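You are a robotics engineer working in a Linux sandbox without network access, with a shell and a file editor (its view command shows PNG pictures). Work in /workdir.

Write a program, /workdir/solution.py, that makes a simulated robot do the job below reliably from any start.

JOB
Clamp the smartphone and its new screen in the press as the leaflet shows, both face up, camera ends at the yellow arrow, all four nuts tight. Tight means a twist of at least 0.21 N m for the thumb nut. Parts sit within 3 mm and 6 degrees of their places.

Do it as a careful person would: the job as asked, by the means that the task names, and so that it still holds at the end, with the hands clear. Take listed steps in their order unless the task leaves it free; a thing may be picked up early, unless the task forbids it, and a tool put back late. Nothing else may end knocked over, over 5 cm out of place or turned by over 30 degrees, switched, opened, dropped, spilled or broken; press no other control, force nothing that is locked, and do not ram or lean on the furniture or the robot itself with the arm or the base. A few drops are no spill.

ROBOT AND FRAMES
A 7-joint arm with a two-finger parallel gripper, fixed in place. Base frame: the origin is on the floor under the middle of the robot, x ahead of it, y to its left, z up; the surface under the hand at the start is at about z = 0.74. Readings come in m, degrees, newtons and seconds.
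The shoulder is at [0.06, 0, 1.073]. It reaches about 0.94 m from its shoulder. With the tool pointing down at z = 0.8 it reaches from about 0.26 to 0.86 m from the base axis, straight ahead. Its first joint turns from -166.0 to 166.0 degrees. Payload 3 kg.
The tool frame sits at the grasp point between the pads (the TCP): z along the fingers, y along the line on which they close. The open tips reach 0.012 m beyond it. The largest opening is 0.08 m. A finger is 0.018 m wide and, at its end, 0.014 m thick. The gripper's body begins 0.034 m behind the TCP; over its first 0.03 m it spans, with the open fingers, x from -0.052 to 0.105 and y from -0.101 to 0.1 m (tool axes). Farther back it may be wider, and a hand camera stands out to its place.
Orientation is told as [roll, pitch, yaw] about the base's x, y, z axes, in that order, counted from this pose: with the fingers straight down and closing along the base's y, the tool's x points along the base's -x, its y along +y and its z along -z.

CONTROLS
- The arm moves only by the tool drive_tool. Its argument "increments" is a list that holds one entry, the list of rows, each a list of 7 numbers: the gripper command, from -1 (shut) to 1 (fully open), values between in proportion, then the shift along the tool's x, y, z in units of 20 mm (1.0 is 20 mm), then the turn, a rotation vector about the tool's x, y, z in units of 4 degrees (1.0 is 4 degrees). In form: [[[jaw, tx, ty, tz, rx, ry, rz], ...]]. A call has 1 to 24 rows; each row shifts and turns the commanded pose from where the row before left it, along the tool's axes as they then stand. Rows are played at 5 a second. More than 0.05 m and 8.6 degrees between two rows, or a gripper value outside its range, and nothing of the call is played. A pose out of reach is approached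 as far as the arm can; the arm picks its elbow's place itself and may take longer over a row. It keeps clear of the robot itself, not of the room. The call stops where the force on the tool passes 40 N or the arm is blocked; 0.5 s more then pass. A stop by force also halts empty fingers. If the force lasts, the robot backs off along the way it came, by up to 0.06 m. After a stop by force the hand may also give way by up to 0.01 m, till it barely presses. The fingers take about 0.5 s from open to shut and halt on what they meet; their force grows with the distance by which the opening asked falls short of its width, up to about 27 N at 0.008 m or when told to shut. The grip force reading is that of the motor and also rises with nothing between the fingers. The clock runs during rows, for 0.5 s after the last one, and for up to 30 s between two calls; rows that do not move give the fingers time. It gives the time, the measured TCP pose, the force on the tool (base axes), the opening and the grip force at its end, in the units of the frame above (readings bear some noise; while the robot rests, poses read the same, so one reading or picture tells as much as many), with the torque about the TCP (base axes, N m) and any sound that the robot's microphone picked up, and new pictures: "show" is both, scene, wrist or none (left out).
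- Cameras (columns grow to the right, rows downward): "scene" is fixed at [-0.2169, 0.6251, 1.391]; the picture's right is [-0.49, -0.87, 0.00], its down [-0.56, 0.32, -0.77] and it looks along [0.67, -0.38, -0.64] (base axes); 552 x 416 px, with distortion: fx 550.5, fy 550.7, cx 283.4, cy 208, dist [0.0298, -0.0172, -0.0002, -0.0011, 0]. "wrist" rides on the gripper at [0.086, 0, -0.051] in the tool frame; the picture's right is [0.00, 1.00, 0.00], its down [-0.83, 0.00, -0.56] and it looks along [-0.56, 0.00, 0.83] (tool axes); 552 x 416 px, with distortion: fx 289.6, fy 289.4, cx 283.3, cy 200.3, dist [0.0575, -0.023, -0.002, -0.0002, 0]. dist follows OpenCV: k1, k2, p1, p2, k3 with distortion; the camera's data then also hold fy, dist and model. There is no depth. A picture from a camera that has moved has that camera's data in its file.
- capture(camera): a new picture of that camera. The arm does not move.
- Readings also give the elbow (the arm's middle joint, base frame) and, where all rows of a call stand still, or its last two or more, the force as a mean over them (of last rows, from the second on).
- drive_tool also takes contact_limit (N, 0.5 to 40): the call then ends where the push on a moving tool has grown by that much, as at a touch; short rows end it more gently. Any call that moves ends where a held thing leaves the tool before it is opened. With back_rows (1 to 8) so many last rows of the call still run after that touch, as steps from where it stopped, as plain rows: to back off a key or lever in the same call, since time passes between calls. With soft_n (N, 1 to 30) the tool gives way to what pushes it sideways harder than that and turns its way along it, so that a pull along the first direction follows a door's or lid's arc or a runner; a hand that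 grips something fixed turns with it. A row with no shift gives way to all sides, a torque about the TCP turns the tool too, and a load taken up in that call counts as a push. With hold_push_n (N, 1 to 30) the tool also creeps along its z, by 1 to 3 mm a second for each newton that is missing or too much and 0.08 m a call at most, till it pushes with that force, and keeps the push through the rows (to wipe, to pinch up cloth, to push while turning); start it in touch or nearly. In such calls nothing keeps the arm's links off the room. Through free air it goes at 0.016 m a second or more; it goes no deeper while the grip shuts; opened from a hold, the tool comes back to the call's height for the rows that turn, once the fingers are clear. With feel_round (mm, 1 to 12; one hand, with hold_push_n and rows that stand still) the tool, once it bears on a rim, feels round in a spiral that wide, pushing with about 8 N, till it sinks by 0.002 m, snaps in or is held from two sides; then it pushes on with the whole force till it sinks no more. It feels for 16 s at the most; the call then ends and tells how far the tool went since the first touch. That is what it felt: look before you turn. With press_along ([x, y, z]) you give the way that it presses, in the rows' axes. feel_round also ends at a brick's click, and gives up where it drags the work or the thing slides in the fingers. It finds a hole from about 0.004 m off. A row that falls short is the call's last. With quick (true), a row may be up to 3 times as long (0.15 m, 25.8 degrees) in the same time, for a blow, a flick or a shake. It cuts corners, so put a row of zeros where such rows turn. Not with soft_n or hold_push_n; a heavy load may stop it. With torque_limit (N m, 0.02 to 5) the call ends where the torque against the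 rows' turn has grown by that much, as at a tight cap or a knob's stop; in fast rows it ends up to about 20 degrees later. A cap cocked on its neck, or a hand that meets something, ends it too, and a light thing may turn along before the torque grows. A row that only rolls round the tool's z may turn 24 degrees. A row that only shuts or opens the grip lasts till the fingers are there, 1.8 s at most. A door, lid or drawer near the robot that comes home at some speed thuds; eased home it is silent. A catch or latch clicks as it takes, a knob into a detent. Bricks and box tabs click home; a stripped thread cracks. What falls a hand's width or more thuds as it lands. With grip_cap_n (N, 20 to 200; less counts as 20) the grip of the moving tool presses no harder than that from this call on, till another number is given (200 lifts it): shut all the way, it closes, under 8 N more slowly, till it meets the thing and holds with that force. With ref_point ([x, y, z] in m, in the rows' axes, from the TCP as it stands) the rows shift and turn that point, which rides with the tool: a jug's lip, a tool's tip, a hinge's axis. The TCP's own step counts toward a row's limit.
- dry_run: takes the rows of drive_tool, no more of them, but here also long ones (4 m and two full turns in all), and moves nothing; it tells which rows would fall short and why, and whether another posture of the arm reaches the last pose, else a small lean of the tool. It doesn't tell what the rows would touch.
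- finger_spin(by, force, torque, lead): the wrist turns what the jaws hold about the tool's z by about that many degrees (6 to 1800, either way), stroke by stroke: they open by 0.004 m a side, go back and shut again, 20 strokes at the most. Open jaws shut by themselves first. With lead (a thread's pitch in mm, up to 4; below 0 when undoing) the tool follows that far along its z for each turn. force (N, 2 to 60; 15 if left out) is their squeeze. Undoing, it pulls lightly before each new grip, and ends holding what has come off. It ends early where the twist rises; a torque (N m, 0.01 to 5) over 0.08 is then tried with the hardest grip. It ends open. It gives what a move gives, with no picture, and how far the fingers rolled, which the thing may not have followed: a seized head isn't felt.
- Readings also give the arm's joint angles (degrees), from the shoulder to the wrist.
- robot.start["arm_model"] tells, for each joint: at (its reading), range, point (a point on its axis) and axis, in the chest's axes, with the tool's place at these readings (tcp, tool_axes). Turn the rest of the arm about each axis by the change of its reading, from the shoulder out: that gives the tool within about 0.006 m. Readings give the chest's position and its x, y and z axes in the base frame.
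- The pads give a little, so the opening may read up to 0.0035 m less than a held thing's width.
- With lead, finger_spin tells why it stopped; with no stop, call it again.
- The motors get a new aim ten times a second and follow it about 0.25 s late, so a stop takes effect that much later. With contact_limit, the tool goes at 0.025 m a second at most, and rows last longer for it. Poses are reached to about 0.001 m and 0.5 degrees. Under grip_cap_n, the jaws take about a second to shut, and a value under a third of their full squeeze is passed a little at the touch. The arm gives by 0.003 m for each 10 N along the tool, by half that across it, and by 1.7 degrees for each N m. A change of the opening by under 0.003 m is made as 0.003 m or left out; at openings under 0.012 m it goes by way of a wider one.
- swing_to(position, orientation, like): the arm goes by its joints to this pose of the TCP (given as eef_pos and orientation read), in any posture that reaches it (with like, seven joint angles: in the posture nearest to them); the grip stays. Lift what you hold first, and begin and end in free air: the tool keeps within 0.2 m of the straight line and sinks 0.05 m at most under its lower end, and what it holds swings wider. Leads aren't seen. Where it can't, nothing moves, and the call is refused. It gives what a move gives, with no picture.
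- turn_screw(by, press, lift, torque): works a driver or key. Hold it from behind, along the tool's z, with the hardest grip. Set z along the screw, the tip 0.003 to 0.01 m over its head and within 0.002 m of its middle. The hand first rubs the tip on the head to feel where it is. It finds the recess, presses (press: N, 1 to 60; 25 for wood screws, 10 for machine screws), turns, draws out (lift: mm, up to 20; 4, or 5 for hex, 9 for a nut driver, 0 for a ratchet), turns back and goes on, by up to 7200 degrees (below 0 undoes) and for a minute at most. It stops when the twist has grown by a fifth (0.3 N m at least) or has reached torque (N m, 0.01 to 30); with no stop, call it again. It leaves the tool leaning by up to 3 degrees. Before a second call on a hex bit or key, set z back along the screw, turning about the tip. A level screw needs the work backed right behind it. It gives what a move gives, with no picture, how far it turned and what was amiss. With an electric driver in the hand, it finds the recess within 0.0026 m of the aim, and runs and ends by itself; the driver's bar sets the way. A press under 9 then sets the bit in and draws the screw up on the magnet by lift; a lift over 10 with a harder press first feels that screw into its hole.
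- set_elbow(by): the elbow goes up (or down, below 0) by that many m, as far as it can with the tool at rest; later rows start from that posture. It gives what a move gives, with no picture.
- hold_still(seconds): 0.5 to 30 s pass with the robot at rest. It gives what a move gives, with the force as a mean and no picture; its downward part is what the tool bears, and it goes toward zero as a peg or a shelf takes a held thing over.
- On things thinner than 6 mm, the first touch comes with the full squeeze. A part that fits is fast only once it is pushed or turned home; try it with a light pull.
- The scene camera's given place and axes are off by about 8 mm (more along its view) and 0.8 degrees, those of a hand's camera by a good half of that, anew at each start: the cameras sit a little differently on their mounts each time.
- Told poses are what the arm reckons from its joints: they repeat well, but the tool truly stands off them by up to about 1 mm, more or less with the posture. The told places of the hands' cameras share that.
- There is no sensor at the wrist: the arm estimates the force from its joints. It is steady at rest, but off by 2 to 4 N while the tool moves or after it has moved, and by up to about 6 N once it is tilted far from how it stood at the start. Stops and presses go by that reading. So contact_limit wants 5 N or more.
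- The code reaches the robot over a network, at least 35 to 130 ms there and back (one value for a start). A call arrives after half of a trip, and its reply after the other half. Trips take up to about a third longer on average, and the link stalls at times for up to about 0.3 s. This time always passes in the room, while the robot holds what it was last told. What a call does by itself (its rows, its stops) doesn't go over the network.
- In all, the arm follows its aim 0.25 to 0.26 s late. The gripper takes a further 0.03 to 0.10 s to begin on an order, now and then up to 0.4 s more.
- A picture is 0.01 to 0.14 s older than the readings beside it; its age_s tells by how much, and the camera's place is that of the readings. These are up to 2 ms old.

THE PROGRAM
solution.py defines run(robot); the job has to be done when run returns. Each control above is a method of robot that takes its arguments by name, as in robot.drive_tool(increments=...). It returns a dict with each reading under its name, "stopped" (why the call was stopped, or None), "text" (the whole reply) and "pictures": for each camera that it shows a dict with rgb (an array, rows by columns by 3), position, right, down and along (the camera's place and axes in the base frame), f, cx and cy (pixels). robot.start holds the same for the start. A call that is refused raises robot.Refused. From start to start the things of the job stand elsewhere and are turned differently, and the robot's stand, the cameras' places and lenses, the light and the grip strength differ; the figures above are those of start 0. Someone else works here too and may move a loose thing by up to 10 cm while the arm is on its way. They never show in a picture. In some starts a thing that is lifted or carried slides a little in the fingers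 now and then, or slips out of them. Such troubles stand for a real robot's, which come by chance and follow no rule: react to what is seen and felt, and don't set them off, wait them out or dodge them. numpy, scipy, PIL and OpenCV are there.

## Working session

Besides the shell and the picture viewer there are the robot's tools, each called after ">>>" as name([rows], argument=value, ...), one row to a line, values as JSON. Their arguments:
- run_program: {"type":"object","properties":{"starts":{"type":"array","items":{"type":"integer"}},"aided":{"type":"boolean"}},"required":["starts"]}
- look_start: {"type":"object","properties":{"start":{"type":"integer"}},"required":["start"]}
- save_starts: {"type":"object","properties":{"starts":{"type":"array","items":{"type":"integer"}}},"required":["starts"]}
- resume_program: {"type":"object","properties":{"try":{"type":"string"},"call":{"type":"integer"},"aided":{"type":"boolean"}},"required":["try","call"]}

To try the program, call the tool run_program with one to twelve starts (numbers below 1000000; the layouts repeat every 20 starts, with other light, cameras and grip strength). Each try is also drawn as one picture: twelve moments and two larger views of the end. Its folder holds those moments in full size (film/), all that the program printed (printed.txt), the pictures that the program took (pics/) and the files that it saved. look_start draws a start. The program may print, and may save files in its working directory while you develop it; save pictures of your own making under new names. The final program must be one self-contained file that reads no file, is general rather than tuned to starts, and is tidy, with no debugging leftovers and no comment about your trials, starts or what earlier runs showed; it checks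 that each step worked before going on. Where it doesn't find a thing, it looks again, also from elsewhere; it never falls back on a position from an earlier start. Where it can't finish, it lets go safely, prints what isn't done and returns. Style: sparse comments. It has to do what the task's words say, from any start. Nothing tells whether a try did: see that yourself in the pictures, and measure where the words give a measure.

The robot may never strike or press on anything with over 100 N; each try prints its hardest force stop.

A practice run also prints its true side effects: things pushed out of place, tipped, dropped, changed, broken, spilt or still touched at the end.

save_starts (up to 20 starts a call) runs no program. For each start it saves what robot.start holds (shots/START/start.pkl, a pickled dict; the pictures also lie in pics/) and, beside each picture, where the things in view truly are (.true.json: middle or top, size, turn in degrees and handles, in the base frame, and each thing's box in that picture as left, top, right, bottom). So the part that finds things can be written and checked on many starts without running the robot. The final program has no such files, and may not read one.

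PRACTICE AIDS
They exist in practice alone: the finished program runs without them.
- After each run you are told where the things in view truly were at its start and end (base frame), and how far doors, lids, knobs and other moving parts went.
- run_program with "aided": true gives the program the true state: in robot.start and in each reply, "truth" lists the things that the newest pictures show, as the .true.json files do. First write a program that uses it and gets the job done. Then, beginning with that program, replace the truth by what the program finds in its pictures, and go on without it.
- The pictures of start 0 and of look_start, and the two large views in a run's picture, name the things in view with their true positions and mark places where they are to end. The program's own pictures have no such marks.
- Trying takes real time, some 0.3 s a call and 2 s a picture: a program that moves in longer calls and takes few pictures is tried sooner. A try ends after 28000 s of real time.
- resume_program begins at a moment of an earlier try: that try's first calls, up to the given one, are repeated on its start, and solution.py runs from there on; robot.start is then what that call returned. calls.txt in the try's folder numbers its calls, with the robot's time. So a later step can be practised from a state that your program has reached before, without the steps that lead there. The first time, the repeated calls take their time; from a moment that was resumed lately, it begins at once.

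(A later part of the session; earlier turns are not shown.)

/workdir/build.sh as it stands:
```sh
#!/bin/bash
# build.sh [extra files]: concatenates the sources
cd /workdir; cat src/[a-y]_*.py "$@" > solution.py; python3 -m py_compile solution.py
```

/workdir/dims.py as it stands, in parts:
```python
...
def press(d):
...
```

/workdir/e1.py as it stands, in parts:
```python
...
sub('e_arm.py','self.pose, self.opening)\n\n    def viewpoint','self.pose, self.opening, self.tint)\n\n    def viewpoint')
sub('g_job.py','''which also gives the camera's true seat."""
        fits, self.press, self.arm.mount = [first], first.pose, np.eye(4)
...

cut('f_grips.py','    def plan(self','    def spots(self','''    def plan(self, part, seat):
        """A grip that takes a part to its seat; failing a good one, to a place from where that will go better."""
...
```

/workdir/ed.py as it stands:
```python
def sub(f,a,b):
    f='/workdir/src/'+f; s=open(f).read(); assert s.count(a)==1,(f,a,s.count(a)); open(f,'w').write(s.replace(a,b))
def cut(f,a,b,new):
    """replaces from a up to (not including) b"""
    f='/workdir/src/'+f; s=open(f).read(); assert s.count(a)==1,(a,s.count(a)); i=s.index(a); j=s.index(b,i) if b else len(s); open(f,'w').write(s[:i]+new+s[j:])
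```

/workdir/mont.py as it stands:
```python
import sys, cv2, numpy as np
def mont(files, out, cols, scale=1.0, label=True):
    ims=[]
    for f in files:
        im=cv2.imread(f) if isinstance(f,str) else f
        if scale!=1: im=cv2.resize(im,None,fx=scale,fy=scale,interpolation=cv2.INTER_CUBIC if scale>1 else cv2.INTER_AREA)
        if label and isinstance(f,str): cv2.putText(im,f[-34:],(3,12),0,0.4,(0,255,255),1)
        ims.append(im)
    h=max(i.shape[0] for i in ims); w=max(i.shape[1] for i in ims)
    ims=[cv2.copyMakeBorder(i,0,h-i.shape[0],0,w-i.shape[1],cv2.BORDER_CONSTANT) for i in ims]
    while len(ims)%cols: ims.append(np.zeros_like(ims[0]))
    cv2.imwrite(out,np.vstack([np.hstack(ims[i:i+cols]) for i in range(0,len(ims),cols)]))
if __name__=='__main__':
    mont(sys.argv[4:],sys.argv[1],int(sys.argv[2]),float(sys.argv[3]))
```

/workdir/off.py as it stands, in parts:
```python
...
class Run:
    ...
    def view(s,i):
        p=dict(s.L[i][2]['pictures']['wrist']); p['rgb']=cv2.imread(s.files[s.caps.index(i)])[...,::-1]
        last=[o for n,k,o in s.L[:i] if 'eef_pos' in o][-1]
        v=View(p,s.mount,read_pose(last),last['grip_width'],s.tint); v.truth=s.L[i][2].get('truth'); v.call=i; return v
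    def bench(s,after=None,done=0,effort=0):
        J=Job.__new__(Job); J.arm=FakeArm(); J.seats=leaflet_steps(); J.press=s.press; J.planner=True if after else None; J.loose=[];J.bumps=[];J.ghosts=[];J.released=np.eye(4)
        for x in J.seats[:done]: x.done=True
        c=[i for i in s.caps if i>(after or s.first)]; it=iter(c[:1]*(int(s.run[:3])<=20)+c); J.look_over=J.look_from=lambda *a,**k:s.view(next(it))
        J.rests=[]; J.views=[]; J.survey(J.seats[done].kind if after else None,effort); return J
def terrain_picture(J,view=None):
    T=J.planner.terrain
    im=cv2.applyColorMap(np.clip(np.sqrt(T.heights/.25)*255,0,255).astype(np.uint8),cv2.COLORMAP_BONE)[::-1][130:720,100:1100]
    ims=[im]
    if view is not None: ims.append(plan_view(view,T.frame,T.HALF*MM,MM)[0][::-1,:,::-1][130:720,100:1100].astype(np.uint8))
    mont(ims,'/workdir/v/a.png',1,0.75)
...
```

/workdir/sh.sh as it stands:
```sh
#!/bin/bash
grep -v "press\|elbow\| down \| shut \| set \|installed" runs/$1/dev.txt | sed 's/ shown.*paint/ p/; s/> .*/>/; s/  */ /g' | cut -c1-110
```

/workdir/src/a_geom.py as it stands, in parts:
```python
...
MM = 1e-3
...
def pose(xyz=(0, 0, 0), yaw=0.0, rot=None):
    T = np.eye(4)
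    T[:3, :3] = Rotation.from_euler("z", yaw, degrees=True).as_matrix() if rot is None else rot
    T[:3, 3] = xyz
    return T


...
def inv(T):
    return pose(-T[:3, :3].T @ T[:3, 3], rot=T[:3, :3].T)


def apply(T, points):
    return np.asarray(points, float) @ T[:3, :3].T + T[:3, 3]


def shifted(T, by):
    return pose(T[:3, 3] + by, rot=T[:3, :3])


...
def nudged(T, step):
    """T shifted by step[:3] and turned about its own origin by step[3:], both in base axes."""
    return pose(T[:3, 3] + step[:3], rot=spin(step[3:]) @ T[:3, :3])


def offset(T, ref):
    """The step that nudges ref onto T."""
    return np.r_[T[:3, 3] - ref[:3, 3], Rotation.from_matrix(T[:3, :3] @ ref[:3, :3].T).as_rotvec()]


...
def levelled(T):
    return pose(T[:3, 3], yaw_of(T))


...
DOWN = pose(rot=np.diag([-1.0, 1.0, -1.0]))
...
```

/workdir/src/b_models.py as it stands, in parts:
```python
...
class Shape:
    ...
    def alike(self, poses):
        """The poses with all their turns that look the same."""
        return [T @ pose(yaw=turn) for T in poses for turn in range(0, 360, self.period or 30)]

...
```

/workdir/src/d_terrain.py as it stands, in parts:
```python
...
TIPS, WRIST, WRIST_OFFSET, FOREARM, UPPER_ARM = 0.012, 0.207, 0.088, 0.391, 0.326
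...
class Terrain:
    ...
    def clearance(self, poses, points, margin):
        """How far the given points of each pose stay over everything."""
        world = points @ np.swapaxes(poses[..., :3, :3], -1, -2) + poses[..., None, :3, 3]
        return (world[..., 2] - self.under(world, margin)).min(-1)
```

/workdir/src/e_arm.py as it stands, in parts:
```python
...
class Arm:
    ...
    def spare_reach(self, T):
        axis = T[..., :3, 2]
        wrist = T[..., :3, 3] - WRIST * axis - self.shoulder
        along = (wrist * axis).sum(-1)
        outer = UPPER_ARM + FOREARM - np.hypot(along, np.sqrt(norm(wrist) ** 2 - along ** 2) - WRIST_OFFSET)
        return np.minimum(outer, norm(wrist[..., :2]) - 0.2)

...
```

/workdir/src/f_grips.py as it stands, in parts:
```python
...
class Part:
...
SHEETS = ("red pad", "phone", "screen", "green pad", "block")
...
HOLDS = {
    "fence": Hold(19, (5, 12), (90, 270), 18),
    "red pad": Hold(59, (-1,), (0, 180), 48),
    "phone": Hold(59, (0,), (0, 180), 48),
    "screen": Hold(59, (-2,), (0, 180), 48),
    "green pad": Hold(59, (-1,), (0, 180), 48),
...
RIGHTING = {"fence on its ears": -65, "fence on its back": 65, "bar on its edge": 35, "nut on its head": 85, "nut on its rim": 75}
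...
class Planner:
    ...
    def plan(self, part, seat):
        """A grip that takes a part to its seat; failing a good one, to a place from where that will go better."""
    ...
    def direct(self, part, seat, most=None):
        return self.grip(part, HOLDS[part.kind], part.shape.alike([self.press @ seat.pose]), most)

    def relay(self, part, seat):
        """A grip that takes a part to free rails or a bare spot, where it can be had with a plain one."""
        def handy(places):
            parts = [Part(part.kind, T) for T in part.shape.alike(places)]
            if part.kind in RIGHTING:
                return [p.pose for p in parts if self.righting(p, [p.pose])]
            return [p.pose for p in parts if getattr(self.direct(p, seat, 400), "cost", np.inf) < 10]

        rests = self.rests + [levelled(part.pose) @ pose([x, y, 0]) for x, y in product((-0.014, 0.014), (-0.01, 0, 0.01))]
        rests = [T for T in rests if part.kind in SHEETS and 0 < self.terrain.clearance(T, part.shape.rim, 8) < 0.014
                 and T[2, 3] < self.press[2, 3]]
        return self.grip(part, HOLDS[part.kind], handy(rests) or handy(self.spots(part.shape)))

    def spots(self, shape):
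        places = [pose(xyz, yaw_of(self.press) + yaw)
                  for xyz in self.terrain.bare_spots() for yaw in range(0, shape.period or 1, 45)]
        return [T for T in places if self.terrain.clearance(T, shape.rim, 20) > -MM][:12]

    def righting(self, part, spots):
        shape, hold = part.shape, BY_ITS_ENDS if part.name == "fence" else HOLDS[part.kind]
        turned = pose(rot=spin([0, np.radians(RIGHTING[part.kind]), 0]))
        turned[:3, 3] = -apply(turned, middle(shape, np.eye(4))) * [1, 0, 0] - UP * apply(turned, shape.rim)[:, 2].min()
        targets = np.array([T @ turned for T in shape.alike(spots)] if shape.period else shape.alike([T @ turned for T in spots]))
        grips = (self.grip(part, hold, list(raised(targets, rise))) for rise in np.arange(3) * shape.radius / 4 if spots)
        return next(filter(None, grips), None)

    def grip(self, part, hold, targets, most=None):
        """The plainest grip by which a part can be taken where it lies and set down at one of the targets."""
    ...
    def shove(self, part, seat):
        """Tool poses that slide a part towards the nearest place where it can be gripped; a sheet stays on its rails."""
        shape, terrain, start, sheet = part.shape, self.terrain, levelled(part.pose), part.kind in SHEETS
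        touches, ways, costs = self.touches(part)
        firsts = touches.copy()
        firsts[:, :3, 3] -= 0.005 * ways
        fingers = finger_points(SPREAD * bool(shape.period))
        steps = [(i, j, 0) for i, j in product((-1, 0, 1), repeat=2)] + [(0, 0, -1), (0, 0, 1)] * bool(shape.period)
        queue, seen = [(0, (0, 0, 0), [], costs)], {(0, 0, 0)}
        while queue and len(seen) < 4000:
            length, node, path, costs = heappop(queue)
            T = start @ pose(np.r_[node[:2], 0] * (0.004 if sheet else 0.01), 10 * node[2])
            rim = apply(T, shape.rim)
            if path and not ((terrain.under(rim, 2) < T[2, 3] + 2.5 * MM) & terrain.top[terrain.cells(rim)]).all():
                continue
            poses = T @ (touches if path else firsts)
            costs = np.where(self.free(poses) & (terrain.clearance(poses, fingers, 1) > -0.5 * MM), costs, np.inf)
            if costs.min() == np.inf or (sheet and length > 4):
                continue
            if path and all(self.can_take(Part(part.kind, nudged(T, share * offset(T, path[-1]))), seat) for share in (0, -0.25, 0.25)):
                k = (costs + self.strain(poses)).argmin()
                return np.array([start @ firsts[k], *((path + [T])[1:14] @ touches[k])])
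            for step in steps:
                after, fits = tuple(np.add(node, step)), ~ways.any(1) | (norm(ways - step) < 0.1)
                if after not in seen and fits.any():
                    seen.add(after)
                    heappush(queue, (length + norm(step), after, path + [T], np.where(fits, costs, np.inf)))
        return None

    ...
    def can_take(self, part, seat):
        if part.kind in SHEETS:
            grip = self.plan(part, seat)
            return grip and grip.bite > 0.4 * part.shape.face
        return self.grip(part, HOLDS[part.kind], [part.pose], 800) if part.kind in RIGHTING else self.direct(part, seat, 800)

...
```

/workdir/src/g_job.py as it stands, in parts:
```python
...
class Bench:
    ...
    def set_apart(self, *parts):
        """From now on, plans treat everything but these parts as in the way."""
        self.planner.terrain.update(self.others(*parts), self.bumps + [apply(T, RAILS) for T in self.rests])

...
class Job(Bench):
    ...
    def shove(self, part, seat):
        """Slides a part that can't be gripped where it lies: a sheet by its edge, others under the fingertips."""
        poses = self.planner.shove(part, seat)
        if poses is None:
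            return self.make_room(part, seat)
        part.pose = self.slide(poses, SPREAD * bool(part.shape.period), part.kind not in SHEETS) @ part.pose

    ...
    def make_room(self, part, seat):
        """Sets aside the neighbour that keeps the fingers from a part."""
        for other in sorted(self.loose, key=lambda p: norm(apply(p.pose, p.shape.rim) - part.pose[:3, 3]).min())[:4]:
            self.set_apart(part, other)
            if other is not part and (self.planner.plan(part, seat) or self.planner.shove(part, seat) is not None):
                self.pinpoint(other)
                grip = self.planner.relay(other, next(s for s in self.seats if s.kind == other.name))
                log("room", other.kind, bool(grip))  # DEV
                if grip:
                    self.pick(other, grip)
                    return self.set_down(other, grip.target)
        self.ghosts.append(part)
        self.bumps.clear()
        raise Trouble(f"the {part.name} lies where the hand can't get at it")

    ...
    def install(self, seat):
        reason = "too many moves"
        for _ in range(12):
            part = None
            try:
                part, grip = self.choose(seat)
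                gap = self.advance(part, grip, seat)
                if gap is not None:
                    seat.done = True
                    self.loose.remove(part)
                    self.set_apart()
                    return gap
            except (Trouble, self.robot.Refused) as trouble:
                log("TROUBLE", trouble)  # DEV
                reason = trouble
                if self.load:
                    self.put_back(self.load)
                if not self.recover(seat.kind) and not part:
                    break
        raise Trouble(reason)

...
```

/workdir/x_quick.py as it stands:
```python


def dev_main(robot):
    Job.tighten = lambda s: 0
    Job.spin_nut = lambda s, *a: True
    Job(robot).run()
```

```bash
cd /workdir && ./build.sh && cat dev.py | head -30 && cat > t38.py <<'E'
from off import *
R=Run('048_start138')
looks=[f for f in R.F if f[1]=='look' and f[2]=='green pad' and len(f[4])==2]
for after,f in zip((None,130,148,179,197,232,263),looks):
    J=R.bench(after,5 if after else 0)
    if not after:
        for s in J.seats[:5]: s.done=True
        J.loose=[p for p in J.loose if p.kind in('green pad','block','bar','washer','nut')]
    J.rests+= [levelled(g[3]) for g in R.F if g[1]=='look' and g[2] in SHEETS[:3] and len(g[4])==2]
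    part=next(p for p in J.loose if p.kind=='green pad'); part.pose=levelled(f[3]); seat=J.seats[5]
    J.set_apart(part); t=time.time(); g=J.planner.plan(part,seat); P=J.planner.shove(part,seat)
    T=J.planner.terrain
    print(after,f[0],(apply(inv(J.press),part.pose[:3,3])*1e3).round(1),bool(g),None if P is None else (apply(inv(J.press),P[[0,-1],:3,3])*1e3).round(),round(time.time()-t,1),
      'foot',[int(np.argmax(T.fixed[400+100:,660+x]>0.004))+100 for x in (150,200,250,300)],'wall',int(np.argmax(T.fixed[400,660:]>0.9)), [ (apply(inv(J.press),p.pose[:3,3])*1e3).round() for p in J.loose if p.kind=='block'])
    if not after: J.set_apart(); terrain_picture(J,R.view([i for i in R.caps if i>R.first][4]))
E
python3 t38.py
```

```text
import sys,os,glob,pickle,json
_src=''.join(open(f).read() for f in sorted(glob.glob('/workdir/src/[a-y]_*.py')))
exec(compile(_src,'SRC','exec'))
from mont import mont
np.set_printoptions(precision=3,suppress=True,linewidth=170)
def load(run):
    """views with truth from a recorded log"""
    out=[]; last=None
    for name,k,o in pickle.load(open(f'/workdir/runs/{run}/log.pkl','rb')):
        if 'eef_pos' in o: last=o
        if name=='capture' and k['camera']=='wrist':
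            v=View(o['pictures']['wrist'],tool=read_pose(last),opening=last['grip_width']); v.truth=o.get('truth'); out.append(v)
    return out
def bgr(v,s=1):
    im=np.clip(v.rgb[...,::-1],0,255).astype(np.uint8)
    return cv2.resize(im,None,fx=s,fy=s,interpolation=cv2.INTER_CUBIC) if s!=1 else im.copy()
None 129 [234.7  67.   -5.1] False [[222. 104.  11.]
 [222.  91.  11.]] 8.4 foot [188, 194, 200, 218] wall 383 [array([235., -22.,  -4.])]
130 147 [234.8  66.8  -4.9] False [[222. 104.  11.]
 [222.  91.  11.]] 8.3 foot [188, 194, 200, 204] wall 383 [array([235., -22.,  -5.])]
148 165 [234.5  67.1  -5.2] False [[222. 104.  11.]
 [222.  91.  11.]] 9.2 foot [188, 194, 200, 206] wall 383 [array([235., -22.,  -4.])]
179 196 [234.7  67.3  -5.1] False [[222. 104.  11.]
 [222.  91.  11.]] 8.7 foot [188, 194, 200, 218] wall 383 [array([221., -22.,  -5.])]
197 215 [234.7  67.2  -5.6] False None 17.6 foot [188, 194, 198, 204] wall 383 [array([221., -23.,  -5.])]
232 249 [234.8  67.1  -5. ] False None 9.6 foot [188, 194, 200, 218] wall 383 [array([234., -13.,  -5.])]
263 280 [234.9  67.   -4.9] False [[222. 104.  11.]
 [222.  91.  11.]] 8.6 foot [188, 194, 200, 218] wall 383 [array([235., -22.,  -5.])]
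```

View /workdir/v/a.png

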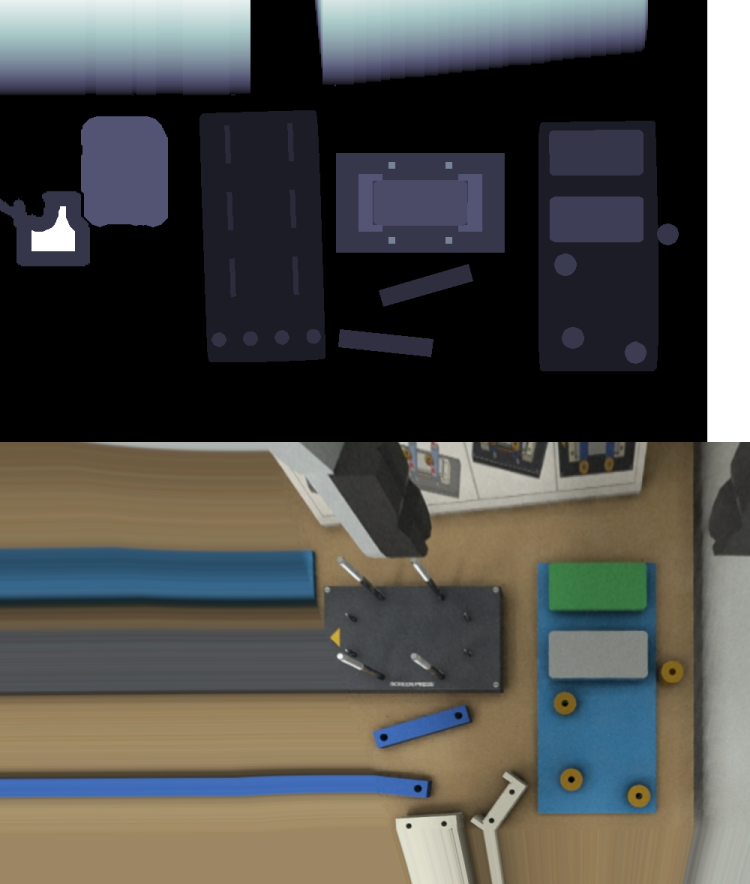

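```bash
cd /workdir && cat > t38.py <<'E'
from off import *
R=Run('048_start138')
looks=[f for f in R.F if f[1]=='look' and f[2]=='green pad' and len(f[4])==2]
for after,f in list(zip((None,130,148,179,197,232,263),looks))[2:6]:
    J=R.bench(after,5 if after else 0)
    J.rests+= [levelled(g[3]) for g in R.F if g[1]=='look' and g[2] in SHEETS[:3] and len(g[4])==2]
    part=next(p for p in J.loose if p.kind=='green pad'); part.pose=levelled(f[3]); seat=J.seats[5]
    J.set_apart(part); print(after)
    for dy in (0,2,4,6,8,10,12,14,16):
        p=Part(part.kind,shifted(part.pose,-J.press[:3,1]*dy*MM)); t=time.time(); g=J.planner.plan(p,seat)
        print('  ',dy,g and (round(g.cost,1),round(g.opening*1e3),round(g.bite*1e3,1),((g.pose@[0,0,TIPS,1])[:3]*1e3).round(),Rotation.from_matrix((g.pose@DOWN)[:3,:3]).as_euler('yxz',True).round(),(apply(inv(J.press),g.target[:3,3])*1e3).round(), J.arm.spare_reach(p.pose@g.pose).round(4)),round(time.time()-t,1))
E
python3 t38.py; grep -n "dry_run" *.py | head
```

```text
148
   0 None 1.2
   2 None 1.2
   4 (np.float64(22.7), 66, np.float64(1.1), array([-48.,   0.,   1.]), array([ 25.,  -4., 180.]), array([-212.,   -9.,   -5.]), np.float64(0.0005)) 1.2
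   6 (np.float64(18.5), 71, np.float64(1.6), array([-48.,  -0.,   0.]), array([ 20.,  -4., 180.]), array([-212.,   -9.,   -5.]), np.float64(0.0004)) 1.1
   8 (np.float64(18.7), 66, np.float64(1.8), array([-42.,   0.,   0.]), array([ 20.,  -4., 180.]), array([-212.,   -9.,   -5.]), np.float64(0.0008)) 1.1
   10 (np.float64(12.7), 66, np.float64(3.7), array([-48.,   0.,  -1.]), array([ 25.,  -2., 180.]), array([-212.,   -9.,   -5.]), np.float64(0.0003)) 1.0
   12 (np.float64(15.0), 62, np.float64(3.8), array([-42.,   0.,  -1.]), array([ 25.,  -2., 180.]), array([-212.,   -9.,   -5.]), np.float64(0.0008)) 0.9
   14 None 0.8
   16 None 0.9
179
   0 None 1.1
   2 None 1.1
   4 (np.float64(21.6), 71, np.float64(1.0), array([-48.,  -0.,   1.]), array([ 25.,  -4., 180.]), array([-212.,   -9.,   -5.]), np.float64(0.0004)) 1.2
   6 (np.float64(18.0), 71, np.float64(1.7), array([-48.,   0.,   0.]), array([ 20.,  -4., 180.]), array([-212.,   -9.,   -5.]), np.float64(0.0003)) 1.2
   8 (np.float64(18.2), 66, np.float64(1.9), array([-42.,   0.,   0.]), array([ 20.,  -4., 180.]), array([-212.,   -9.,   -5.]), np.float64(0.0007)) 1.1
   10 (np.float64(12.6), 66, np.float64(3.9), array([-48.,   0.,  -1.]), array([ 25.,  -2., 180.]), array([-212.,   -9.,   -5.]), np.float64(0.0001)) 1.0
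   12 (np.float64(14.9), 62, np.float64(3.9), array([-42.,  -0.,  -1.]), array([ 25.,  -2., 180.]), array([-212.,   -9.,   -5.]), np.float64(0.0007)) 0.9
   14 None 0.9
   16 None 0.8
197
   0 None 1.2
   2 None 1.1
   4 None 1.3
   6 (np.float64(19.8), 71, np.float64(1.2), array([-48.,   0.,   1.]), array([ 20.,  -4., 180.]), array([-212.,   -9.,   -5.]), np.float64(0.0004)) 1.2
   8 (np.float64(19.9), 66, np.float64(1.4), array([-42.,   0.,   1.]), array([ 20.,  -4., 180.]), array([-212.,   -9.,   -5.]), np.float64(0.0008)) 1.2
   10 (np.float64(13.3), 66, np.float64(3.4), array([-48.,   0.,  -0.]), array([ 25.,  -2., 180.]), array([-212.,   -9.,   -5.]), np.float64(0.0003)) 1.0
   12 (np.float64(15.4), 62, np.float64(3.4), array([-42.,   0.,  -0.]), array([ 25.,  -2., 180.]), array([-212.,   -9.,   -5.]), np.float64(0.0008)) 1.0
   14 None 0.8
   16 None 0.8
232
   0 None 1.2
   2 None 1.0
   4 None 0.9
   6 None 0.8
   8 None 0.8
   10 None 0.8
   12 None 0.8
   14 None 0.8
   16 None 0.8
x_probe.py:16:        o=robot.dry_run(increments=[[[1,*(s[:3]/.02).tolist(),*(np.degrees(s[3:])/4).tolist()]]])
```

```bash
cd /workdir && python3 - <<'E'
from ed import *
cut('f_grips.py','    def relay(self, part, seat):','    def spots(','''    def relay(self, part, seat, away=False):
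        """A grip that takes a part to rails or a bare spot, where it can be had with a plain one."""
        def handy(places):
            parts = [Part(part.kind, T) for T in part.shape.alike(places)]
            if part.kind in RIGHTING:
                return [p.pose for p in parts if self.righting(p, [p.pose])]
            return [p.pose for p in parts if getattr(self.direct(p, seat, 400), "cost", np.inf) < 10]

        shifts = [] if away else product((-0.014, 0.014), (-0.01, 0, 0.01))
        rests = self.rests + [levelled(part.pose) @ pose([x, y, 0]) for x, y in shifts]
        rests = [T for T in rests if part.kind in SHEETS and 0 < self.terrain.clearance(T, part.shape.rim, 8) < 0.014
                 and T[2, 3] < self.press[2, 3]]
        return self.grip(part, HOLDS[part.kind], handy(rests) or handy(self.spots(part.shape)))

''')
sub('f_grips.py','(0.004 if sheet else 0.01), 10 * node[2])','(0.002 if sheet else 0.01), 10 * node[2])')
sub('f_grips.py','(sheet and length > 4)','(sheet and length > 8)')
sub('f_grips.py','''            if path and all(self.can_take(Part(part.kind, nudged(T, share * offset(T, path[-1]))), seat) for share in (0, -0.25, 0.25)):''',
'''            ends = (nudged(T, share * offset(T, path[-1])) for share in (0, -0.3, 0.3))
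            if path and all(self.can_take(Part(part.kind, end), seat) for end in ends):''')
sub('f_grips.py','grip.bite > 0.4 * part.shape.face','grip.bite > 2.2 * MM')
sub('g_job.py','''                grip = self.planner.relay(other, next(s for s in self.seats if s.kind == other.name))''','''                grip = self.planner.relay(other, next(s for s in self.seats if s.kind == other.name), away=True)''')
sub('g_job.py','for _ in range(12):','for _ in range(16):')
E
cat > t38.py <<'E'
from off import *
R=Run('048_start138')
looks=[f for f in R.F if f[1]=='look' and f[2]=='green pad' and len(f[4])==2]
for after,f in list(zip((None,130,148,179,197,232,263),looks))[2:]:
    J=R.bench(after,5 if after else 0)
    J.rests+= [levelled(g[3]) for g in R.F if g[1]=='look' and g[2] in SHEETS[:3] and len(g[4])==2]
    part=next(p for p in J.loose if p.kind=='green pad'); part.pose=levelled(f[3]); seat=J.seats[5]; block=next(p for p in J.loose if p.kind=='block')
    for ap in ([part],[part,block]):
        J.set_apart(*ap); t=time.time(); P=J.planner.shove(part,seat)
        print(after,None if P is None else (apply(inv(J.press),P[[0,-1],:3,3])*1e3).round().ravel(),round(time.time()-t,1))
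    J.set_apart(block); g=J.planner.relay(block,J.seats[6],True); print(g and (apply(inv(J.press),g.target[:3,3])*1e3).round())
E
python3 t38.py
```

```text
148 [222. 104.  11. 222.  89.  11.] 17.9
148 [197. 105.  11. 197.  90.  11.] 19.7
[-212.   -9.   -5.]
179 [222. 104.  11. 222.  89.  11.] 17.7
179 [197. 105.  11. 197.  90.  11.] 18.4
[-212.   -9.   -5.]
197 [222. 104.  10. 222.  89.  10.] 18.0
197 [197. 105.  10. 197.  90.  10.] 18.2
[-212.   -9.   -5.]
232 None 16.7
232 [197. 105.  11. 197.  90.  11.] 18.3
[-212.   -9.   -5.]
263 [222. 104.  11. 222.  89.  11.] 13.8
263 [198. 105.  11. 198.  90.  11.] 15.6
[-212.   -9.   -5.]
```

```bash
cd /workdir && cat t37.py | head -30; ./build.sh x_dev.py x_quick.py
```

```text
from off import *
for run in sys.argv[1:]:
    R=Run(run); J=Job.__new__(Job); J.press=R.press
    looks=[f for f in R.F if f[1]=='look' and len(f[4])==1 and f[2].split(' on ')[0] in('fence','bar','nut')]
    out=[]
    for f in looks[:14]:
        founds=[g for g in R.F if g[1]=='found' and g[0]<f[0] and g[2]==f[2]]
        g=min([x for x in founds if x[0]==founds[-1][0]],key=lambda g:norm(g[3][:3,3]-f[3][:3,3]))
        part=Part(g[2],levelled(g[3]) if tilt_of(g[3])<6 else g[3]); v=R.view(f[4][0][0]); bl=solids(PRESS,R.press)
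        t=time.time(); sc=[]
        for kind,shape in SHAPES.items():
            if kind.startswith(part.name):
                gs=[part.pose]+search(shape,v,part.pose@pose([0,0,shape.face]),(.012,.012),bl,2)
                fs=[best_fit(shape,T,v,bl,sigmas(6,4,2,3),9) for T in gs]
                sc.append(int(100*max([x.support for x in fs if x.paint>.6 and x.shown>.4],default=0)))
        out.append(f"{f[0]}{f[2][0]}{'*' if ' on ' in f[2] else ''}:{','.join(map(str,sc))}")
    print(run,' '.join(out),round(time.time()-t,1))
```

>>> run_program(starts=[158,142,143,145,146,147,148,149], aided=true)

```text
start 158: the program ran to its end; ended at 687 s after 438 calls; force stops 0; side effects: none; picture: runs/051_start158/film.png
truly, at the start (base frame, m): end fence middle [0.467, 0.276, 0.75], turned 48.0 degrees; end fence middle [0.553, 0.235, 0.75], turned -81.0 degrees; red silicone pad middle [0.529, 0.67, 0.753], turned -43.0 degrees; open smartphone middle [0.468, 0.605, 0.754], turned -43.0 degrees; new screen middle [0.407, 0.54, 0.752], turned -43.0 degrees; green foam pad middle [0.836, 0.342, 0.753], turned -45.0 degrees; pressure block middle [0.773, 0.279, 0.755], turned -45.0 degrees; clamp bar middle [0.459, 0.363, 0.745], turned 39.0 degrees; clamp bar middle [0.55, 0.377, 0.745], turned -119.0 degrees; washer middle [0.305, 0.523, 0.752], turned -43.0 degrees; washer middle [0.335, 0.494, 0.752], turned -43.0 degrees; washer middle [0.366, 0.466, 0.752], turned -43.0 degrees; washer middle [0.397, 0.437, 0.752], turned -43.0 degrees; thumb nut middle [0.701, 0.265, 0.751], turned 152.0 degrees; thumb nut middle [0.827, 0.198, 0.747], turned -7.0 degrees; thumb nut middle [0.638, 0.192, 0.751], turned -45.0 degrees
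truly, at the end (base frame, m): end fence middle [0.576, 0.508, 0.766], turned 135.0 degrees; end fence middle [0.67, 0.414, 0.766], turned -45.0 degrees; red silicone pad middle [0.623, 0.46, 0.758], turned -45.0 degrees; open smartphone middle [0.623, 0.461, 0.763], turned -45.0 degrees; new screen middle [0.623, 0.461, 0.768], turned -45.0 degrees; green foam pad middle [0.623, 0.461, 0.771], turned -45.0 degrees; pressure block middle [0.623, 0.462, 0.777], turned -45.0 degrees; clamp bar middle [0.596, 0.488, 0.786], turned -45.0 degrees; clamp bar middle [0.65, 0.434, 0.786], turned 135.0 degrees; washer middle [0.561, 0.453, 0.792], turned -73.0 degrees; washer middle [0.686, 0.47, 0.792], turned -74.0 degrees; washer middle [0.615, 0.399, 0.792], turned -74.0 degrees; washer middle [0.632, 0.523, 0.792], turned -44.0 degrees; thumb nut middle [0.686, 0.47, 0.806], turned 171.0 degrees; thumb nut middle [0.615, 0.399, 0.806], turned 56.0 degrees; thumb nut middle [0.632, 0.524, 0.806], turned -15.0 degrees
Done: the press is assembled, and the nuts take 0 N m.
troubles: [['353', "the nut isn't where it was"]]
calls 439 real 795 robot 686.6

start 142: the program ran to its end; ended at 708 s after 475 calls; force stops 0; side effects: none; picture: runs/051_start142/film.png
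truly, at the start (base frame, m): end fence middle [0.095, 0.623, 0.75], turned -60.0 degrees; end fence middle [0.345, 0.349, 0.75], turned 75.0 degrees; red silicone pad middle [0.341, 0.649, 0.753], turned -46.0 degrees; open smartphone middle [0.277, 0.587, 0.754], turned -46.0 degrees; new screen middle [0.213, 0.525, 0.752], turned -46.0 degrees; green foam pad middle [0.664, 0.265, 0.753], turned -46.0 degrees; pressure block middle [0.6, 0.204, 0.755], turned -46.0 degrees; clamp bar middle [0.305, 0.269, 0.745], turned 67.0 degrees; clamp bar middle [0.562, 0.426, 0.745], turned -141.0 degrees; washer middle [0.111, 0.513, 0.752], turned -46.0 degrees; washer middle [0.14, 0.482, 0.752], turned -46.0 degrees; washer middle [0.169, 0.452, 0.752], turned -46.0 degrees; washer middle [0.198, 0.422, 0.752], turned -46.0 degrees; thumb nut middle [0.476, 0.267, 0.747], turned -31.0 degrees; thumb nut middle [0.479, 0.128, 0.751], turned -68.0 degrees; thumb nut middle [0.395, 0.226, 0.747], turned 148.0 degrees
truly, at the end (base frame, m): end fence middle [0.494, 0.379, 0.766], turned -45.0 degrees; end fence middle [0.4, 0.473, 0.766], turned 135.0 degrees; red silicone pad middle [0.446, 0.426, 0.758], turned -45.0 degrees; open smartphone middle [0.448, 0.426, 0.763], turned -45.0 degrees; new screen middle [0.447, 0.427, 0.768], turned -45.0 degrees; green foam pad middle [0.447, 0.426, 0.771], turned -45.0 degrees; pressure block middle [0.447, 0.426, 0.777], turned -45.0 degrees; clamp bar middle [0.421, 0.453, 0.786], turned -45.0 degrees; clamp bar middle [0.474, 0.399, 0.786], turned 135.0 degrees; washer middle [0.456, 0.489, 0.792], turned -63.0 degrees; washer middle [0.509, 0.434, 0.792], turned -76.0 degrees; thumb nut middle [0.509, 0.434, 0.806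], turned -31.0 degrees; thumb nut middle [0.438, 0.364, 0.806], turned -35.0 degrees; thumb nut middle [0.384, 0.417, 0.806], turned 177.0 degrees; thumb nut middle [0.455, 0.488, 0.806], turned -16.0 degrees; parts mat middle [0.573, 0.178, 0.745], turned -46.0 degrees
Done: the press is assembled, and the nuts take 0 N m.
troubles: [['124', 'the arm stopped on its way (stopped in row 4: th'], ['206', 'the arm stopped on its way (stopped in row 8: th'], ['267', 'no bar was found']]
calls 476 real 846 robot 708.0

start 143: the program ran to its end; ended at 641 s after 426 calls; force stops 0; side effects: none; picture: runs/051_start143/film.png
truly, at the start (base frame, m): end fence middle [0.176, 0.376, 0.75], turned -22.0 degrees; end fence middle [0.339, 0.227, 0.75], turned -38.0 degrees; red silicone pad middle [0.252, 0.64, 0.753], turned -46.0 degrees; open smartphone middle [0.187, 0.579, 0.754], turned -46.0 degrees; new screen middle [0.122, 0.518, 0.752], turned -46.0 degrees; green foam pad middle [0.589, 0.306, 0.753], turned -45.0 degrees; pressure block middle [0.526, 0.243, 0.755], turned -45.0 degrees; clamp bar middle [0.262, 0.399, 0.745], turned -144.0 degrees; clamp bar middle [0.246, 0.285, 0.745], turned 99.0 degrees; washer middle [0.02, 0.507, 0.752], turned -46.0 degrees; washer middle [0.049, 0.477, 0.752], turned -46.0 degrees; washer middle [0.078, 0.446, 0.752], turned -46.0 degrees; washer middle [0.106, 0.416, 0.752], turned -46.0 degrees; thumb nut middle [0.469, 0.202, 0.751], turned 82.0 degrees; thumb nut middle [0.531, 0.148, 0.751], turned -148.0 degrees; thumb nut middle [0.407, 0.187, 0.751], turned 70.0 degrees
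truly, at the end (base frame, m): end fence middle [0.329, 0.473, 0.766], turned 135.0 degrees; end fence middle [0.423, 0.379, 0.766], turned -45.0 degrees; red silicone pad middle [0.375, 0.426, 0.758], turned -45.0 degrees; open smartphone middle [0.375, 0.426, 0.763], turned -45.0 degrees; new screen middle [0.377, 0.426, 0.768], turned -45.0 degrees; green foam pad middle [0.376, 0.427, 0.771], turned 135.0 degrees; pressure block middle [0.376, 0.427, 0.777], turned -45.0 degrees; clamp bar middle [0.403, 0.4, 0.786], turned 135.0 degrees; clamp bar middle [0.35, 0.453, 0.786], turned 135.0 degrees; washer middle [0.367, 0.364, 0.792], turned -78.0 degrees; washer middle [0.314, 0.417, 0.792], turned -78.0 degrees; washer middle [0.385, 0.488, 0.792], turned -76.0 degrees; washer middle [0.438, 0.434, 0.792], turned -78.0 degrees; thumb nut middle [0.438, 0.434, 0.806], turned 113.0 degrees; thumb nut middle [0.385, 0.488, 0.806], turned -87.0 degrees; thumb nut middle [0.314, 0.417, 0.806], turned 99.0 degrees
Done: the press is assembled, and the nuts take 0 N m.
troubles: [['311', "the washer isn't where it was"]]
calls 427 real 744 robot 641.2

start 145: the program ran to its end; ended at 536 s after 382 calls; force stops 0; side effects: none; picture: runs/051_start145/film.png
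truly, at the start (base frame, m): end fence middle [0.253, 0.386, 0.75], turned 135.0 degrees; end fence middle [0.375, 0.207, 0.75], turned 146.0 degrees; red silicone pad middle [0.322, 0.615, 0.753], turned -45.0 degrees; open smartphone middle [0.259, 0.552, 0.754], turned -45.0 degrees; new screen middle [0.197, 0.489, 0.752], turned -45.0 degrees; green foam pad middle [0.66, 0.306, 0.753], turned -45.0 degrees; pressure block middle [0.597, 0.243, 0.755], turned -45.0 degrees; clamp bar middle [0.293, 0.296, 0.745], turned 45.0 degrees; clamp bar middle [0.362, 0.338, 0.745], turned 15.0 degrees; washer middle [0.094, 0.476, 0.752], turned -45.0 degrees; washer middle [0.124, 0.446, 0.752], turned -45.0 degrees; washer middle [0.153, 0.416, 0.752], turned -45.0 degrees; washer middle [0.183, 0.386, 0.752], turned -45.0 degrees; thumb nut middle [0.554, 0.153, 0.751], turned 71.0 degrees; thumb nut middle [0.576, 0.091, 0.747], turned 88.0 degrees; thumb nut middle [0.445, 0.116, 0.751], turned -13.0 degrees
truly, at the end (base frame, m): end fence middle [0.4, 0.473, 0.766], turned 135.0 degrees; end fence middle [0.494, 0.378, 0.766], turned -45.0 degrees; red silicone pad middle [0.447, 0.426, 0.758], turned -45.0 degrees; open smartphone middle [0.446, 0.426, 0.763], turned -45.0 degrees; new screen middle [0.447, 0.426, 0.768], turned -45.0 degrees; green foam pad middle [0.448, 0.425, 0.771], turned -45.0 degrees; pressure block middle [0.448, 0.426, 0.777], turned -45.0 degrees; clamp bar middle [0.421, 0.453, 0.786], turned -45.0 degrees; clamp bar middle [0.473, 0.399, 0.786], turned -45.0 degrees; washer middle [0.439, 0.363, 0.792], turned -75.0 degrees; washer middle [0.385, 0.418, 0.792], turned -76.0 degrees; washer middle [0.455, 0.488, 0.792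], turned -75.0 degrees; washer middle [0.509, 0.434, 0.792], turned -75.0 degrees; thumb nut middle [0.385, 0.417, 0.806], turned 99.0 degrees; thumb nut middle [0.438, 0.363, 0.806], turned 149.0 degrees; thumb nut middle [0.509, 0.434, 0.806], turned 16.0 degrees
Done: the press is assembled, and the nuts take 0 N m.
troubles: []
calls 383 real 619 robot 535.8

start 146: the program ran to its end; ended at 530 s after 382 calls; force stops 0; side effects: none; picture: runs/051_start146/film.png
truly, at the start (base frame, m): end fence middle [0.168, 0.616, 0.75], turned -64.0 degrees; end fence middle [0.493, 0.276, 0.75], turned -34.0 degrees; red silicone pad middle [0.443, 0.673, 0.753], turned -46.0 degrees; open smartphone middle [0.378, 0.611, 0.754], turned -46.0 degrees; new screen middle [0.314, 0.55, 0.752], turned -46.0 degrees; green foam pad middle [0.771, 0.332, 0.753], turned -44.0 degrees; pressure block middle [0.709, 0.269, 0.755], turned -44.0 degrees; clamp bar middle [0.363, 0.332, 0.745], turned 51.0 degrees; clamp bar middle [0.439, 0.392, 0.745], turned -138.0 degrees; washer middle [0.211, 0.538, 0.752], turned -46.0 degrees; washer middle [0.24, 0.508, 0.752], turned -46.0 degrees; washer middle [0.269, 0.478, 0.752], turned -46.0 degrees; washer middle [0.299, 0.447, 0.752], turned -46.0 degrees; thumb nut middle [0.611, 0.268, 0.751], turned -130.0 degrees; thumb nut middle [0.717, 0.171, 0.751], turned -111.0 degrees; thumb nut middle [0.542, 0.189, 0.751], turned 106.0 degrees
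truly, at the end (base frame, m): end fence middle [0.506, 0.508, 0.766], turned 135.0 degrees; end fence middle [0.6, 0.414, 0.766], turned -45.0 degrees; red silicone pad middle [0.552, 0.461, 0.758], turned -45.0 degrees; open smartphone middle [0.553, 0.461, 0.763], turned -45.0 degrees; green foam pad middle [0.553, 0.46, 0.771], turned -45.0 degrees; pressure block middle [0.554, 0.461, 0.777], turned -45.0 degrees; clamp bar middle [0.526, 0.487, 0.786], turned -45.0 degrees; clamp bar middle [0.58, 0.433, 0.786], turned 135.0 degrees; washer middle [0.615, 0.469, 0.792], turned -75.0 degrees; washer middle [0.561, 0.524, 0.792], turned -76.0 degrees; thumb nut middle [0.615, 0.47, 0.806], turned -132.0 degrees; thumb nut middle [0.561, 0.523, 0.806], turned -77.0 degrees; thumb nut middle [0.491, 0.453, 0.806], turned 143.0 degrees; thumb nut middle [0.544, 0.399, 0.806], turned -122.0 degrees; parts mat middle [0.683, 0.242, 0.745], turned -44.0 degrees; leaflet middle [0.758, 0.623, 0.873], turned -55.0 degrees
Done: the press is assembled, and the nuts take 0 N m.
troubles: []
calls 383 real 624 robot 529.9

start 147: the program ran to its end; ended at 650 s after 399 calls; force stops 0; side effects: none; picture: runs/051_start147/film.png
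truly, at the start (base frame, m): end fence middle [0.289, 0.286, 0.75], turned -150.0 degrees; end fence middle [0.364, 0.223, 0.75], turned -40.0 degrees; red silicone pad middle [0.329, 0.628, 0.753], turned -44.0 degrees; open smartphone middle [0.267, 0.564, 0.754], turned -44.0 degrees; new screen middle [0.205, 0.501, 0.752], turned -44.0 degrees; green foam pad middle [0.66, 0.306, 0.753], turned -45.0 degrees; pressure block middle [0.597, 0.243, 0.755], turned -45.0 degrees; clamp bar middle [0.426, 0.322, 0.745], turned 37.0 degrees; clamp bar middle [0.334, 0.346, 0.745], turned 46.0 degrees; washer middle [0.102, 0.486, 0.752], turned -44.0 degrees; washer middle [0.132, 0.457, 0.752], turned -44.0 degrees; washer middle [0.162, 0.427, 0.752], turned -44.0 degrees; washer middle [0.192, 0.398, 0.752], turned -44.0 degrees; thumb nut middle [0.481, 0.237, 0.751], turned -125.0 degrees; thumb nut middle [0.516, 0.125, 0.751], turned -33.0 degrees; thumb nut middle [0.469, 0.103, 0.751], turned -55.0 degrees
truly, at the end (base frame, m): end fence middle [0.4, 0.473, 0.766], turned 135.0 degrees; end fence middle [0.493, 0.379, 0.766], turned -45.0 degrees; red silicone pad middle [0.446, 0.425, 0.758], turned -45.0 degrees; open smartphone middle [0.447, 0.426, 0.763], turned -45.0 degrees; green foam pad middle [0.447, 0.426, 0.771], turned -45.0 degrees; pressure block middle [0.446, 0.426, 0.777], turned -45.0 degrees; clamp bar middle [0.42, 0.452, 0.786], turned -45.0 degrees; clamp bar middle [0.473, 0.399, 0.786], turned -45.0 degrees; washer middle [0.455, 0.488, 0.792], turned -53.0 degrees; washer middle [0.508, 0.435, 0.792], turned -73.0 degrees; thumb nut middle [0.384, 0.417, 0.806], turned -96.0 degrees; thumb nut middle [0.455, 0.488, 0.806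], turned -2.0 degrees; thumb nut middle [0.509, 0.434, 0.806], turned -27.0 degrees; thumb nut middle [0.438, 0.364, 0.806], turned 179.0 degrees; parts mat middle [0.571, 0.217, 0.745], turned -45.0 degrees; leaflet middle [0.648, 0.595, 0.873], turned -48.0 degrees
Done: the press is assembled, and the nuts take 0 N m.
troubles: [['99', 'the arm stopped on its way (stopped in row 9: the']]
calls 400 real 805 robot 649.6

start 148: the program ran to its end; ended at 539 s after 389 calls; force stops 0; side effects: none; picture: runs/051_start148/film.png
truly, at the start (base frame, m): end fence middle [0.1, 0.54, 0.75], turned 135.0 degrees; end fence middle [0.449, 0.233, 0.75], turned -34.0 degrees; red silicone pad middle [0.376, 0.601, 0.753], turned -41.0 degrees; open smartphone middle [0.317, 0.535, 0.754], turned -41.0 degrees; new screen middle [0.258, 0.468, 0.752], turned -41.0 degrees; green foam pad middle [0.695, 0.271, 0.753], turned -45.0 degrees; pressure block middle [0.632, 0.208, 0.755], turned -45.0 degrees; clamp bar middle [0.358, 0.308, 0.745], turned 77.0 degrees; clamp bar middle [0.258, 0.262, 0.745], turned -133.0 degrees; washer middle [0.156, 0.448, 0.752], turned -41.0 degrees; washer middle [0.188, 0.42, 0.752], turned -41.0 degrees; washer middle [0.219, 0.393, 0.752], turned -41.0 degrees; washer middle [0.251, 0.365, 0.752], turned -41.0 degrees; thumb nut middle [0.514, 0.193, 0.751], turned -179.0 degrees; thumb nut middle [0.615, 0.054, 0.747], turned -40.0 degrees; thumb nut middle [0.482, 0.141, 0.751], turned 47.0 degrees
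truly, at the end (base frame, m): end fence middle [0.436, 0.438, 0.766], turned 135.0 degrees; end fence middle [0.53, 0.344, 0.766], turned -46.0 degrees; red silicone pad middle [0.483, 0.39, 0.758], turned -45.0 degrees; open smartphone middle [0.482, 0.391, 0.763], turned -45.0 degrees; new screen middle [0.483, 0.391, 0.768], turned -45.0 degrees; green foam pad middle [0.483, 0.391, 0.771], turned -45.0 degrees; pressure block middle [0.482, 0.391, 0.777], turned -45.0 degrees; clamp bar middle [0.455, 0.417, 0.786], turned -44.0 degrees; clamp bar middle [0.509, 0.364, 0.786], turned 136.0 degrees; washer middle [0.49, 0.452, 0.792], turned -71.0 degrees; washer middle [0.544, 0.399, 0.792], turned -71.0 degrees; thumb nut middle [0.42, 0.382, 0.806], turned -149.0 degrees; thumb nut middle [0.491, 0.453, 0.806], turned 20.0 degrees; thumb nut middle [0.544, 0.399, 0.806], turned 77.0 degrees; thumb nut middle [0.474, 0.328, 0.806], turned -100.0 degrees; parts mat middle [0.608, 0.184, 0.745], turned -45.0 degrees
Done: the press is assembled, and the nuts take 0 N m.
troubles: []
calls 390 real 639 robot 538.5

start 149: the program ran to its end; ended at 635 s after 433 calls; force stops 0; side effects: none; picture: runs/051_start149/film.png
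truly, at the start (base frame, m): end fence middle [0.587, -0.004, 0.75], turned 82.0 degrees; end fence middle [0.557, -0.195, 0.75], turned -67.0 degrees; red silicone pad middle [0.805, 0.127, 0.753], turned -90.0 degrees; open smartphone middle [0.716, 0.128, 0.754], turned -90.0 degrees; new screen middle [0.627, 0.128, 0.752], turned -90.0 degrees; green foam pad middle [0.783, -0.35, 0.753], turned -90.0 degrees; pressure block middle [0.694, -0.35, 0.755], turned -90.0 degrees; clamp bar middle [0.479, 0.004, 0.745], turned 4.0 degrees; clamp bar middle [0.542, -0.09, 0.745], turned 91.0 degrees; washer middle [0.545, 0.192, 0.752], turned -90.0 degrees; washer middle [0.545, 0.15, 0.752], turned -90.0 degrees; washer middle [0.545, 0.108, 0.752], turned -90.0 degrees; washer middle [0.545, 0.066, 0.752], turned -90.0 degrees; thumb nut middle [0.588, -0.333, 0.751], turned 73.0 degrees; thumb nut middle [0.605, -0.384, 0.751], turned -90.0 degrees; thumb nut middle [0.487, -0.305, 0.75], turned 133.0 degrees
truly, at the end (base frame, m): end fence middle [0.717, -0.049, 0.766], turned 90.0 degrees; end fence middle [0.717, -0.182, 0.766], turned -90.0 degrees; red silicone pad middle [0.717, -0.114, 0.758], turned -90.0 degrees; open smartphone middle [0.717, -0.115, 0.763], turned -90.0 degrees; green foam pad middle [0.717, -0.116, 0.771], turned -90.0 degrees; pressure block middle [0.717, -0.116, 0.777], turned -90.0 degrees; clamp bar middle [0.717, -0.153, 0.786], turned -90.0 degrees; clamp bar middle [0.717, -0.077, 0.786], turned 90.0 degrees; washer middle [0.666, -0.077, 0.792], turned -120.0 degrees; washer middle [0.767, -0.153, 0.792], turned -120.0 degrees; washer middle [0.767, -0.077, 0.792], turned -120.0 degrees; washer middle [0.667,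 -0.153, 0.792], turned -122.0 degrees; thumb nut middle [0.767, -0.077, 0.806], turned 103.0 degrees; thumb nut middle [0.667, -0.077, 0.806], turned -61.0 degrees; thumb nut middle [0.667, -0.153, 0.806], turned 164.0 degrees; thumb nut middle [0.767, -0.153, 0.806], turned 40.0 degrees
Done: the press is assembled, and the nuts take 0 N m.
troubles: [['112', 'the arm stopped on its way (stopped in row 9: th']]
calls 434 real 770 robot 634.6
```

```bash
cd /workdir && ./sh.sh 051_start158 | grep -A14 "== green pad None" | grep -v "found\|look" | head -12; ./sh.sh 051_start158 | grep "found nut\|^35[0-3]" | tail -10; echo; ./sh.sh 051_start142 | grep "found bar\|TROU\|== bar"; echo; ./sh.sh 051_start143 | grep "found washer\|^3[01][0-9] "
```

```text
130 == green pad None
130 slide [222.61 101.93 10.85 222.6 88.93 10.85] 35.0
143 == green pad [ 13.3 71. 3. 30.1 -48. -0.4 10.3 -211.7 -7.8 -4.8]
148 held <[830.9 334.7 752.3] yaw -45.4 tilt 2.6 sup 0.94 p 1.00>
151 held <[466.6 605.6 765.7] yaw -43.0 tilt 0.2 sup 0.97 p 1.00>
167 found nut <[825.7 197.5 740.8] yaw -44.9 tilt 0.7 sup 0.89 p 1.00>
167 found nut <[682. 113.5 745.3] yaw -44.9 tilt 1.8 sup 0.89 p 1.00>
167 found nut <[699.6 261.3 742. ] yaw -44.9 tilt 0.8 sup 0.89 p 1.00>
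167 found nut <[637.7 186.2 741.3] yaw -44.9 tilt 0.8 sup 0.88 p 1.00>
351 seated <[560.3 452.4 800.2] yaw -44.9 tilt 0.9 sup 0.88 p 1.00>
353 look None None
353 TROUBLE the nut isn't where it was
365 found nut <[825.1 197.7 742.7] yaw -44.9 tilt 1.1 sup 0.90 p 1.00>
365 found nut <[637.9 186.4 741.4] yaw -44.9 tilt 0.5 sup 0.89 p 1.00>
365 found nut <[700.9 194.1 744.3] yaw -44.9 tilt 1.8 sup 0.80 p 1.00>

25 found bar <[306.2 269. 739.4] yaw 67.9 tilt 0.3 sup 0.96 p 1.00>
92 found bar <[306. 269.4 739.4] yaw 67.9 tilt 0.2 sup 0.96 p 1.00>
124 TROUBLE the arm stopped on its way (stopped in row 4: the held thing left the tool; the commanded pose is 
138 found bar <[306.4 269.4 739.4] yaw 67.9 tilt 0.2 sup 0.96 p 1.00>
206 TROUBLE the arm stopped on its way (stopped in row 8: the held thing left the tool; the commanded pose is 
220 found bar <[306.1 269.6 739.3] yaw 68.0 tilt 0.5 sup 0.96 p 1.00>
250 == bar [ 1.8 34. 8.5 0. 0. 0. 13.5 -38. 0. 25. ]
267 TROUBLE no bar was found
279 found bar <[557.7 426.7 749.3] yaw 40.6 tilt 4.1 sup 0.90 p 1.00>
283 == bar [ 4.5 34. 8.5 0. -0. -48. 13.5 38. 0. 25. ]

25 found washer <[106.3 415. 753.4] yaw -45.4 tilt 1.5 sup 0.96 p 1.00>
25 found washer <[ 20.8 507.7 753.1] yaw -45.3 tilt 2.1 sup 0.94 p 1.00>
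25 found washer <[ 78.6 446.5 753.8] yaw -45.4 tilt 1.8 sup 0.94 p 1.00>
25 found washer <[ 49.9 477.1 753.8] yaw -45.3 tilt 2.4 sup 0.92 p 1.00>
157 found washer <[106.7 414.8 753.6] yaw -45.4 tilt 1.7 sup 0.96 p 1.00>
157 found washer <[ 78.3 446.5 754. ] yaw -45.4 tilt 1.8 sup 0.93 p 1.00>
157 found washer <[ 20.3 507.8 752.9] yaw -45.3 tilt 2.5 sup 0.93 p 1.00>
157 found washer <[ 49.3 477.2 753.3] yaw -45.4 tilt 2.4 sup 0.92 p 1.00>
307 seated <[385.1 486.2 792.4] yaw -45.4 tilt 0.3 sup 0.80 p 1.00>
309 look <[ 20.6 505.2 753.7] yaw -45.3 tilt 0.9 sup 0.96 p 1.00>
311 look <[ 21.5 505.8 753.5] yaw -45.3 tilt 0.4 sup 0.53 p 1.00>
311 TROUBLE the washer isn't where it was
324 found washer <[ 19.9 507.7 753.1] yaw -45.4 tilt 2.2 sup 0.93 p 1.00>
```

```bash
cd /workdir && cat t36.py | head -20; ./sh.sh 051_start143 | grep "^3[23][0-9] " | grep -v found
```

```text
from off import *
def draw(v,sh,T,half=70,z=3,extra=()):
    c=v.project(middle(sh,T)[None])[0]; im=bgr(v,z)
    for TT,col in [(T,(0,0,255)),*[(e,(0,255,0)) for e in extra]]:
        m=EdgeMatch(v,sh,TT,3)
        for p in m.pixels: cv2.circle(im,tuple(((p+.5)*z).astype(int)),1,col,-1)
    im=cv2.copyMakeBorder(im,half*z,half*z,half*z,half*z,0); x,y=(np.clip(c,0,v.size-1)*z).astype(int)
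    return im[y:y+2*half*z,x:x+2*half*z]
if __name__=='__main__':
    R=Run('048_start137'); sh=SHAPES['fence on its ears']
    f=[f for f in R.F if f[0]==67 and f[2]=='fence on its ears'][0]; T=f[3]
    print([x[0] for x in f[4]])
    ims=[draw(R.view(c),sh,T) for c in [x[0] for x in f[4]]+[69,71,85,87]]
    mont(ims,'v/a.png',3)
    for c in (69,85,101):
        v=R.view(c)
        print(Fit(sh,T,[v],sigmas(6,4,2,3),(),9),Fit(sh,T,[v],sigmas(6,4,2,3),(),4))
326 look <[ 19.9 505.2 753.8] yaw -45.4 tilt 0.4 sup 0.97 p 1.00>
328 look <[ 19.8 505.8 752.6] yaw -45.4 tilt 1.1 sup 0.95 p 1.00>
328 == washer [ 0.1 30. 5. 0. 0. 0. 9. 38. -50. 35. ]
332 held <[ 19.2 506.6 752.8] yaw -45.4 tilt 1.7 sup 0.97 p 1.00>
334 held <[366.6 361.8 829.1] yaw -75.4 tilt 0.4 sup 0.81 p 1.00>
339 seated <[366.7 362.4 792.5] yaw -45.4 tilt 0.6 sup 0.81 p 1.00>
```

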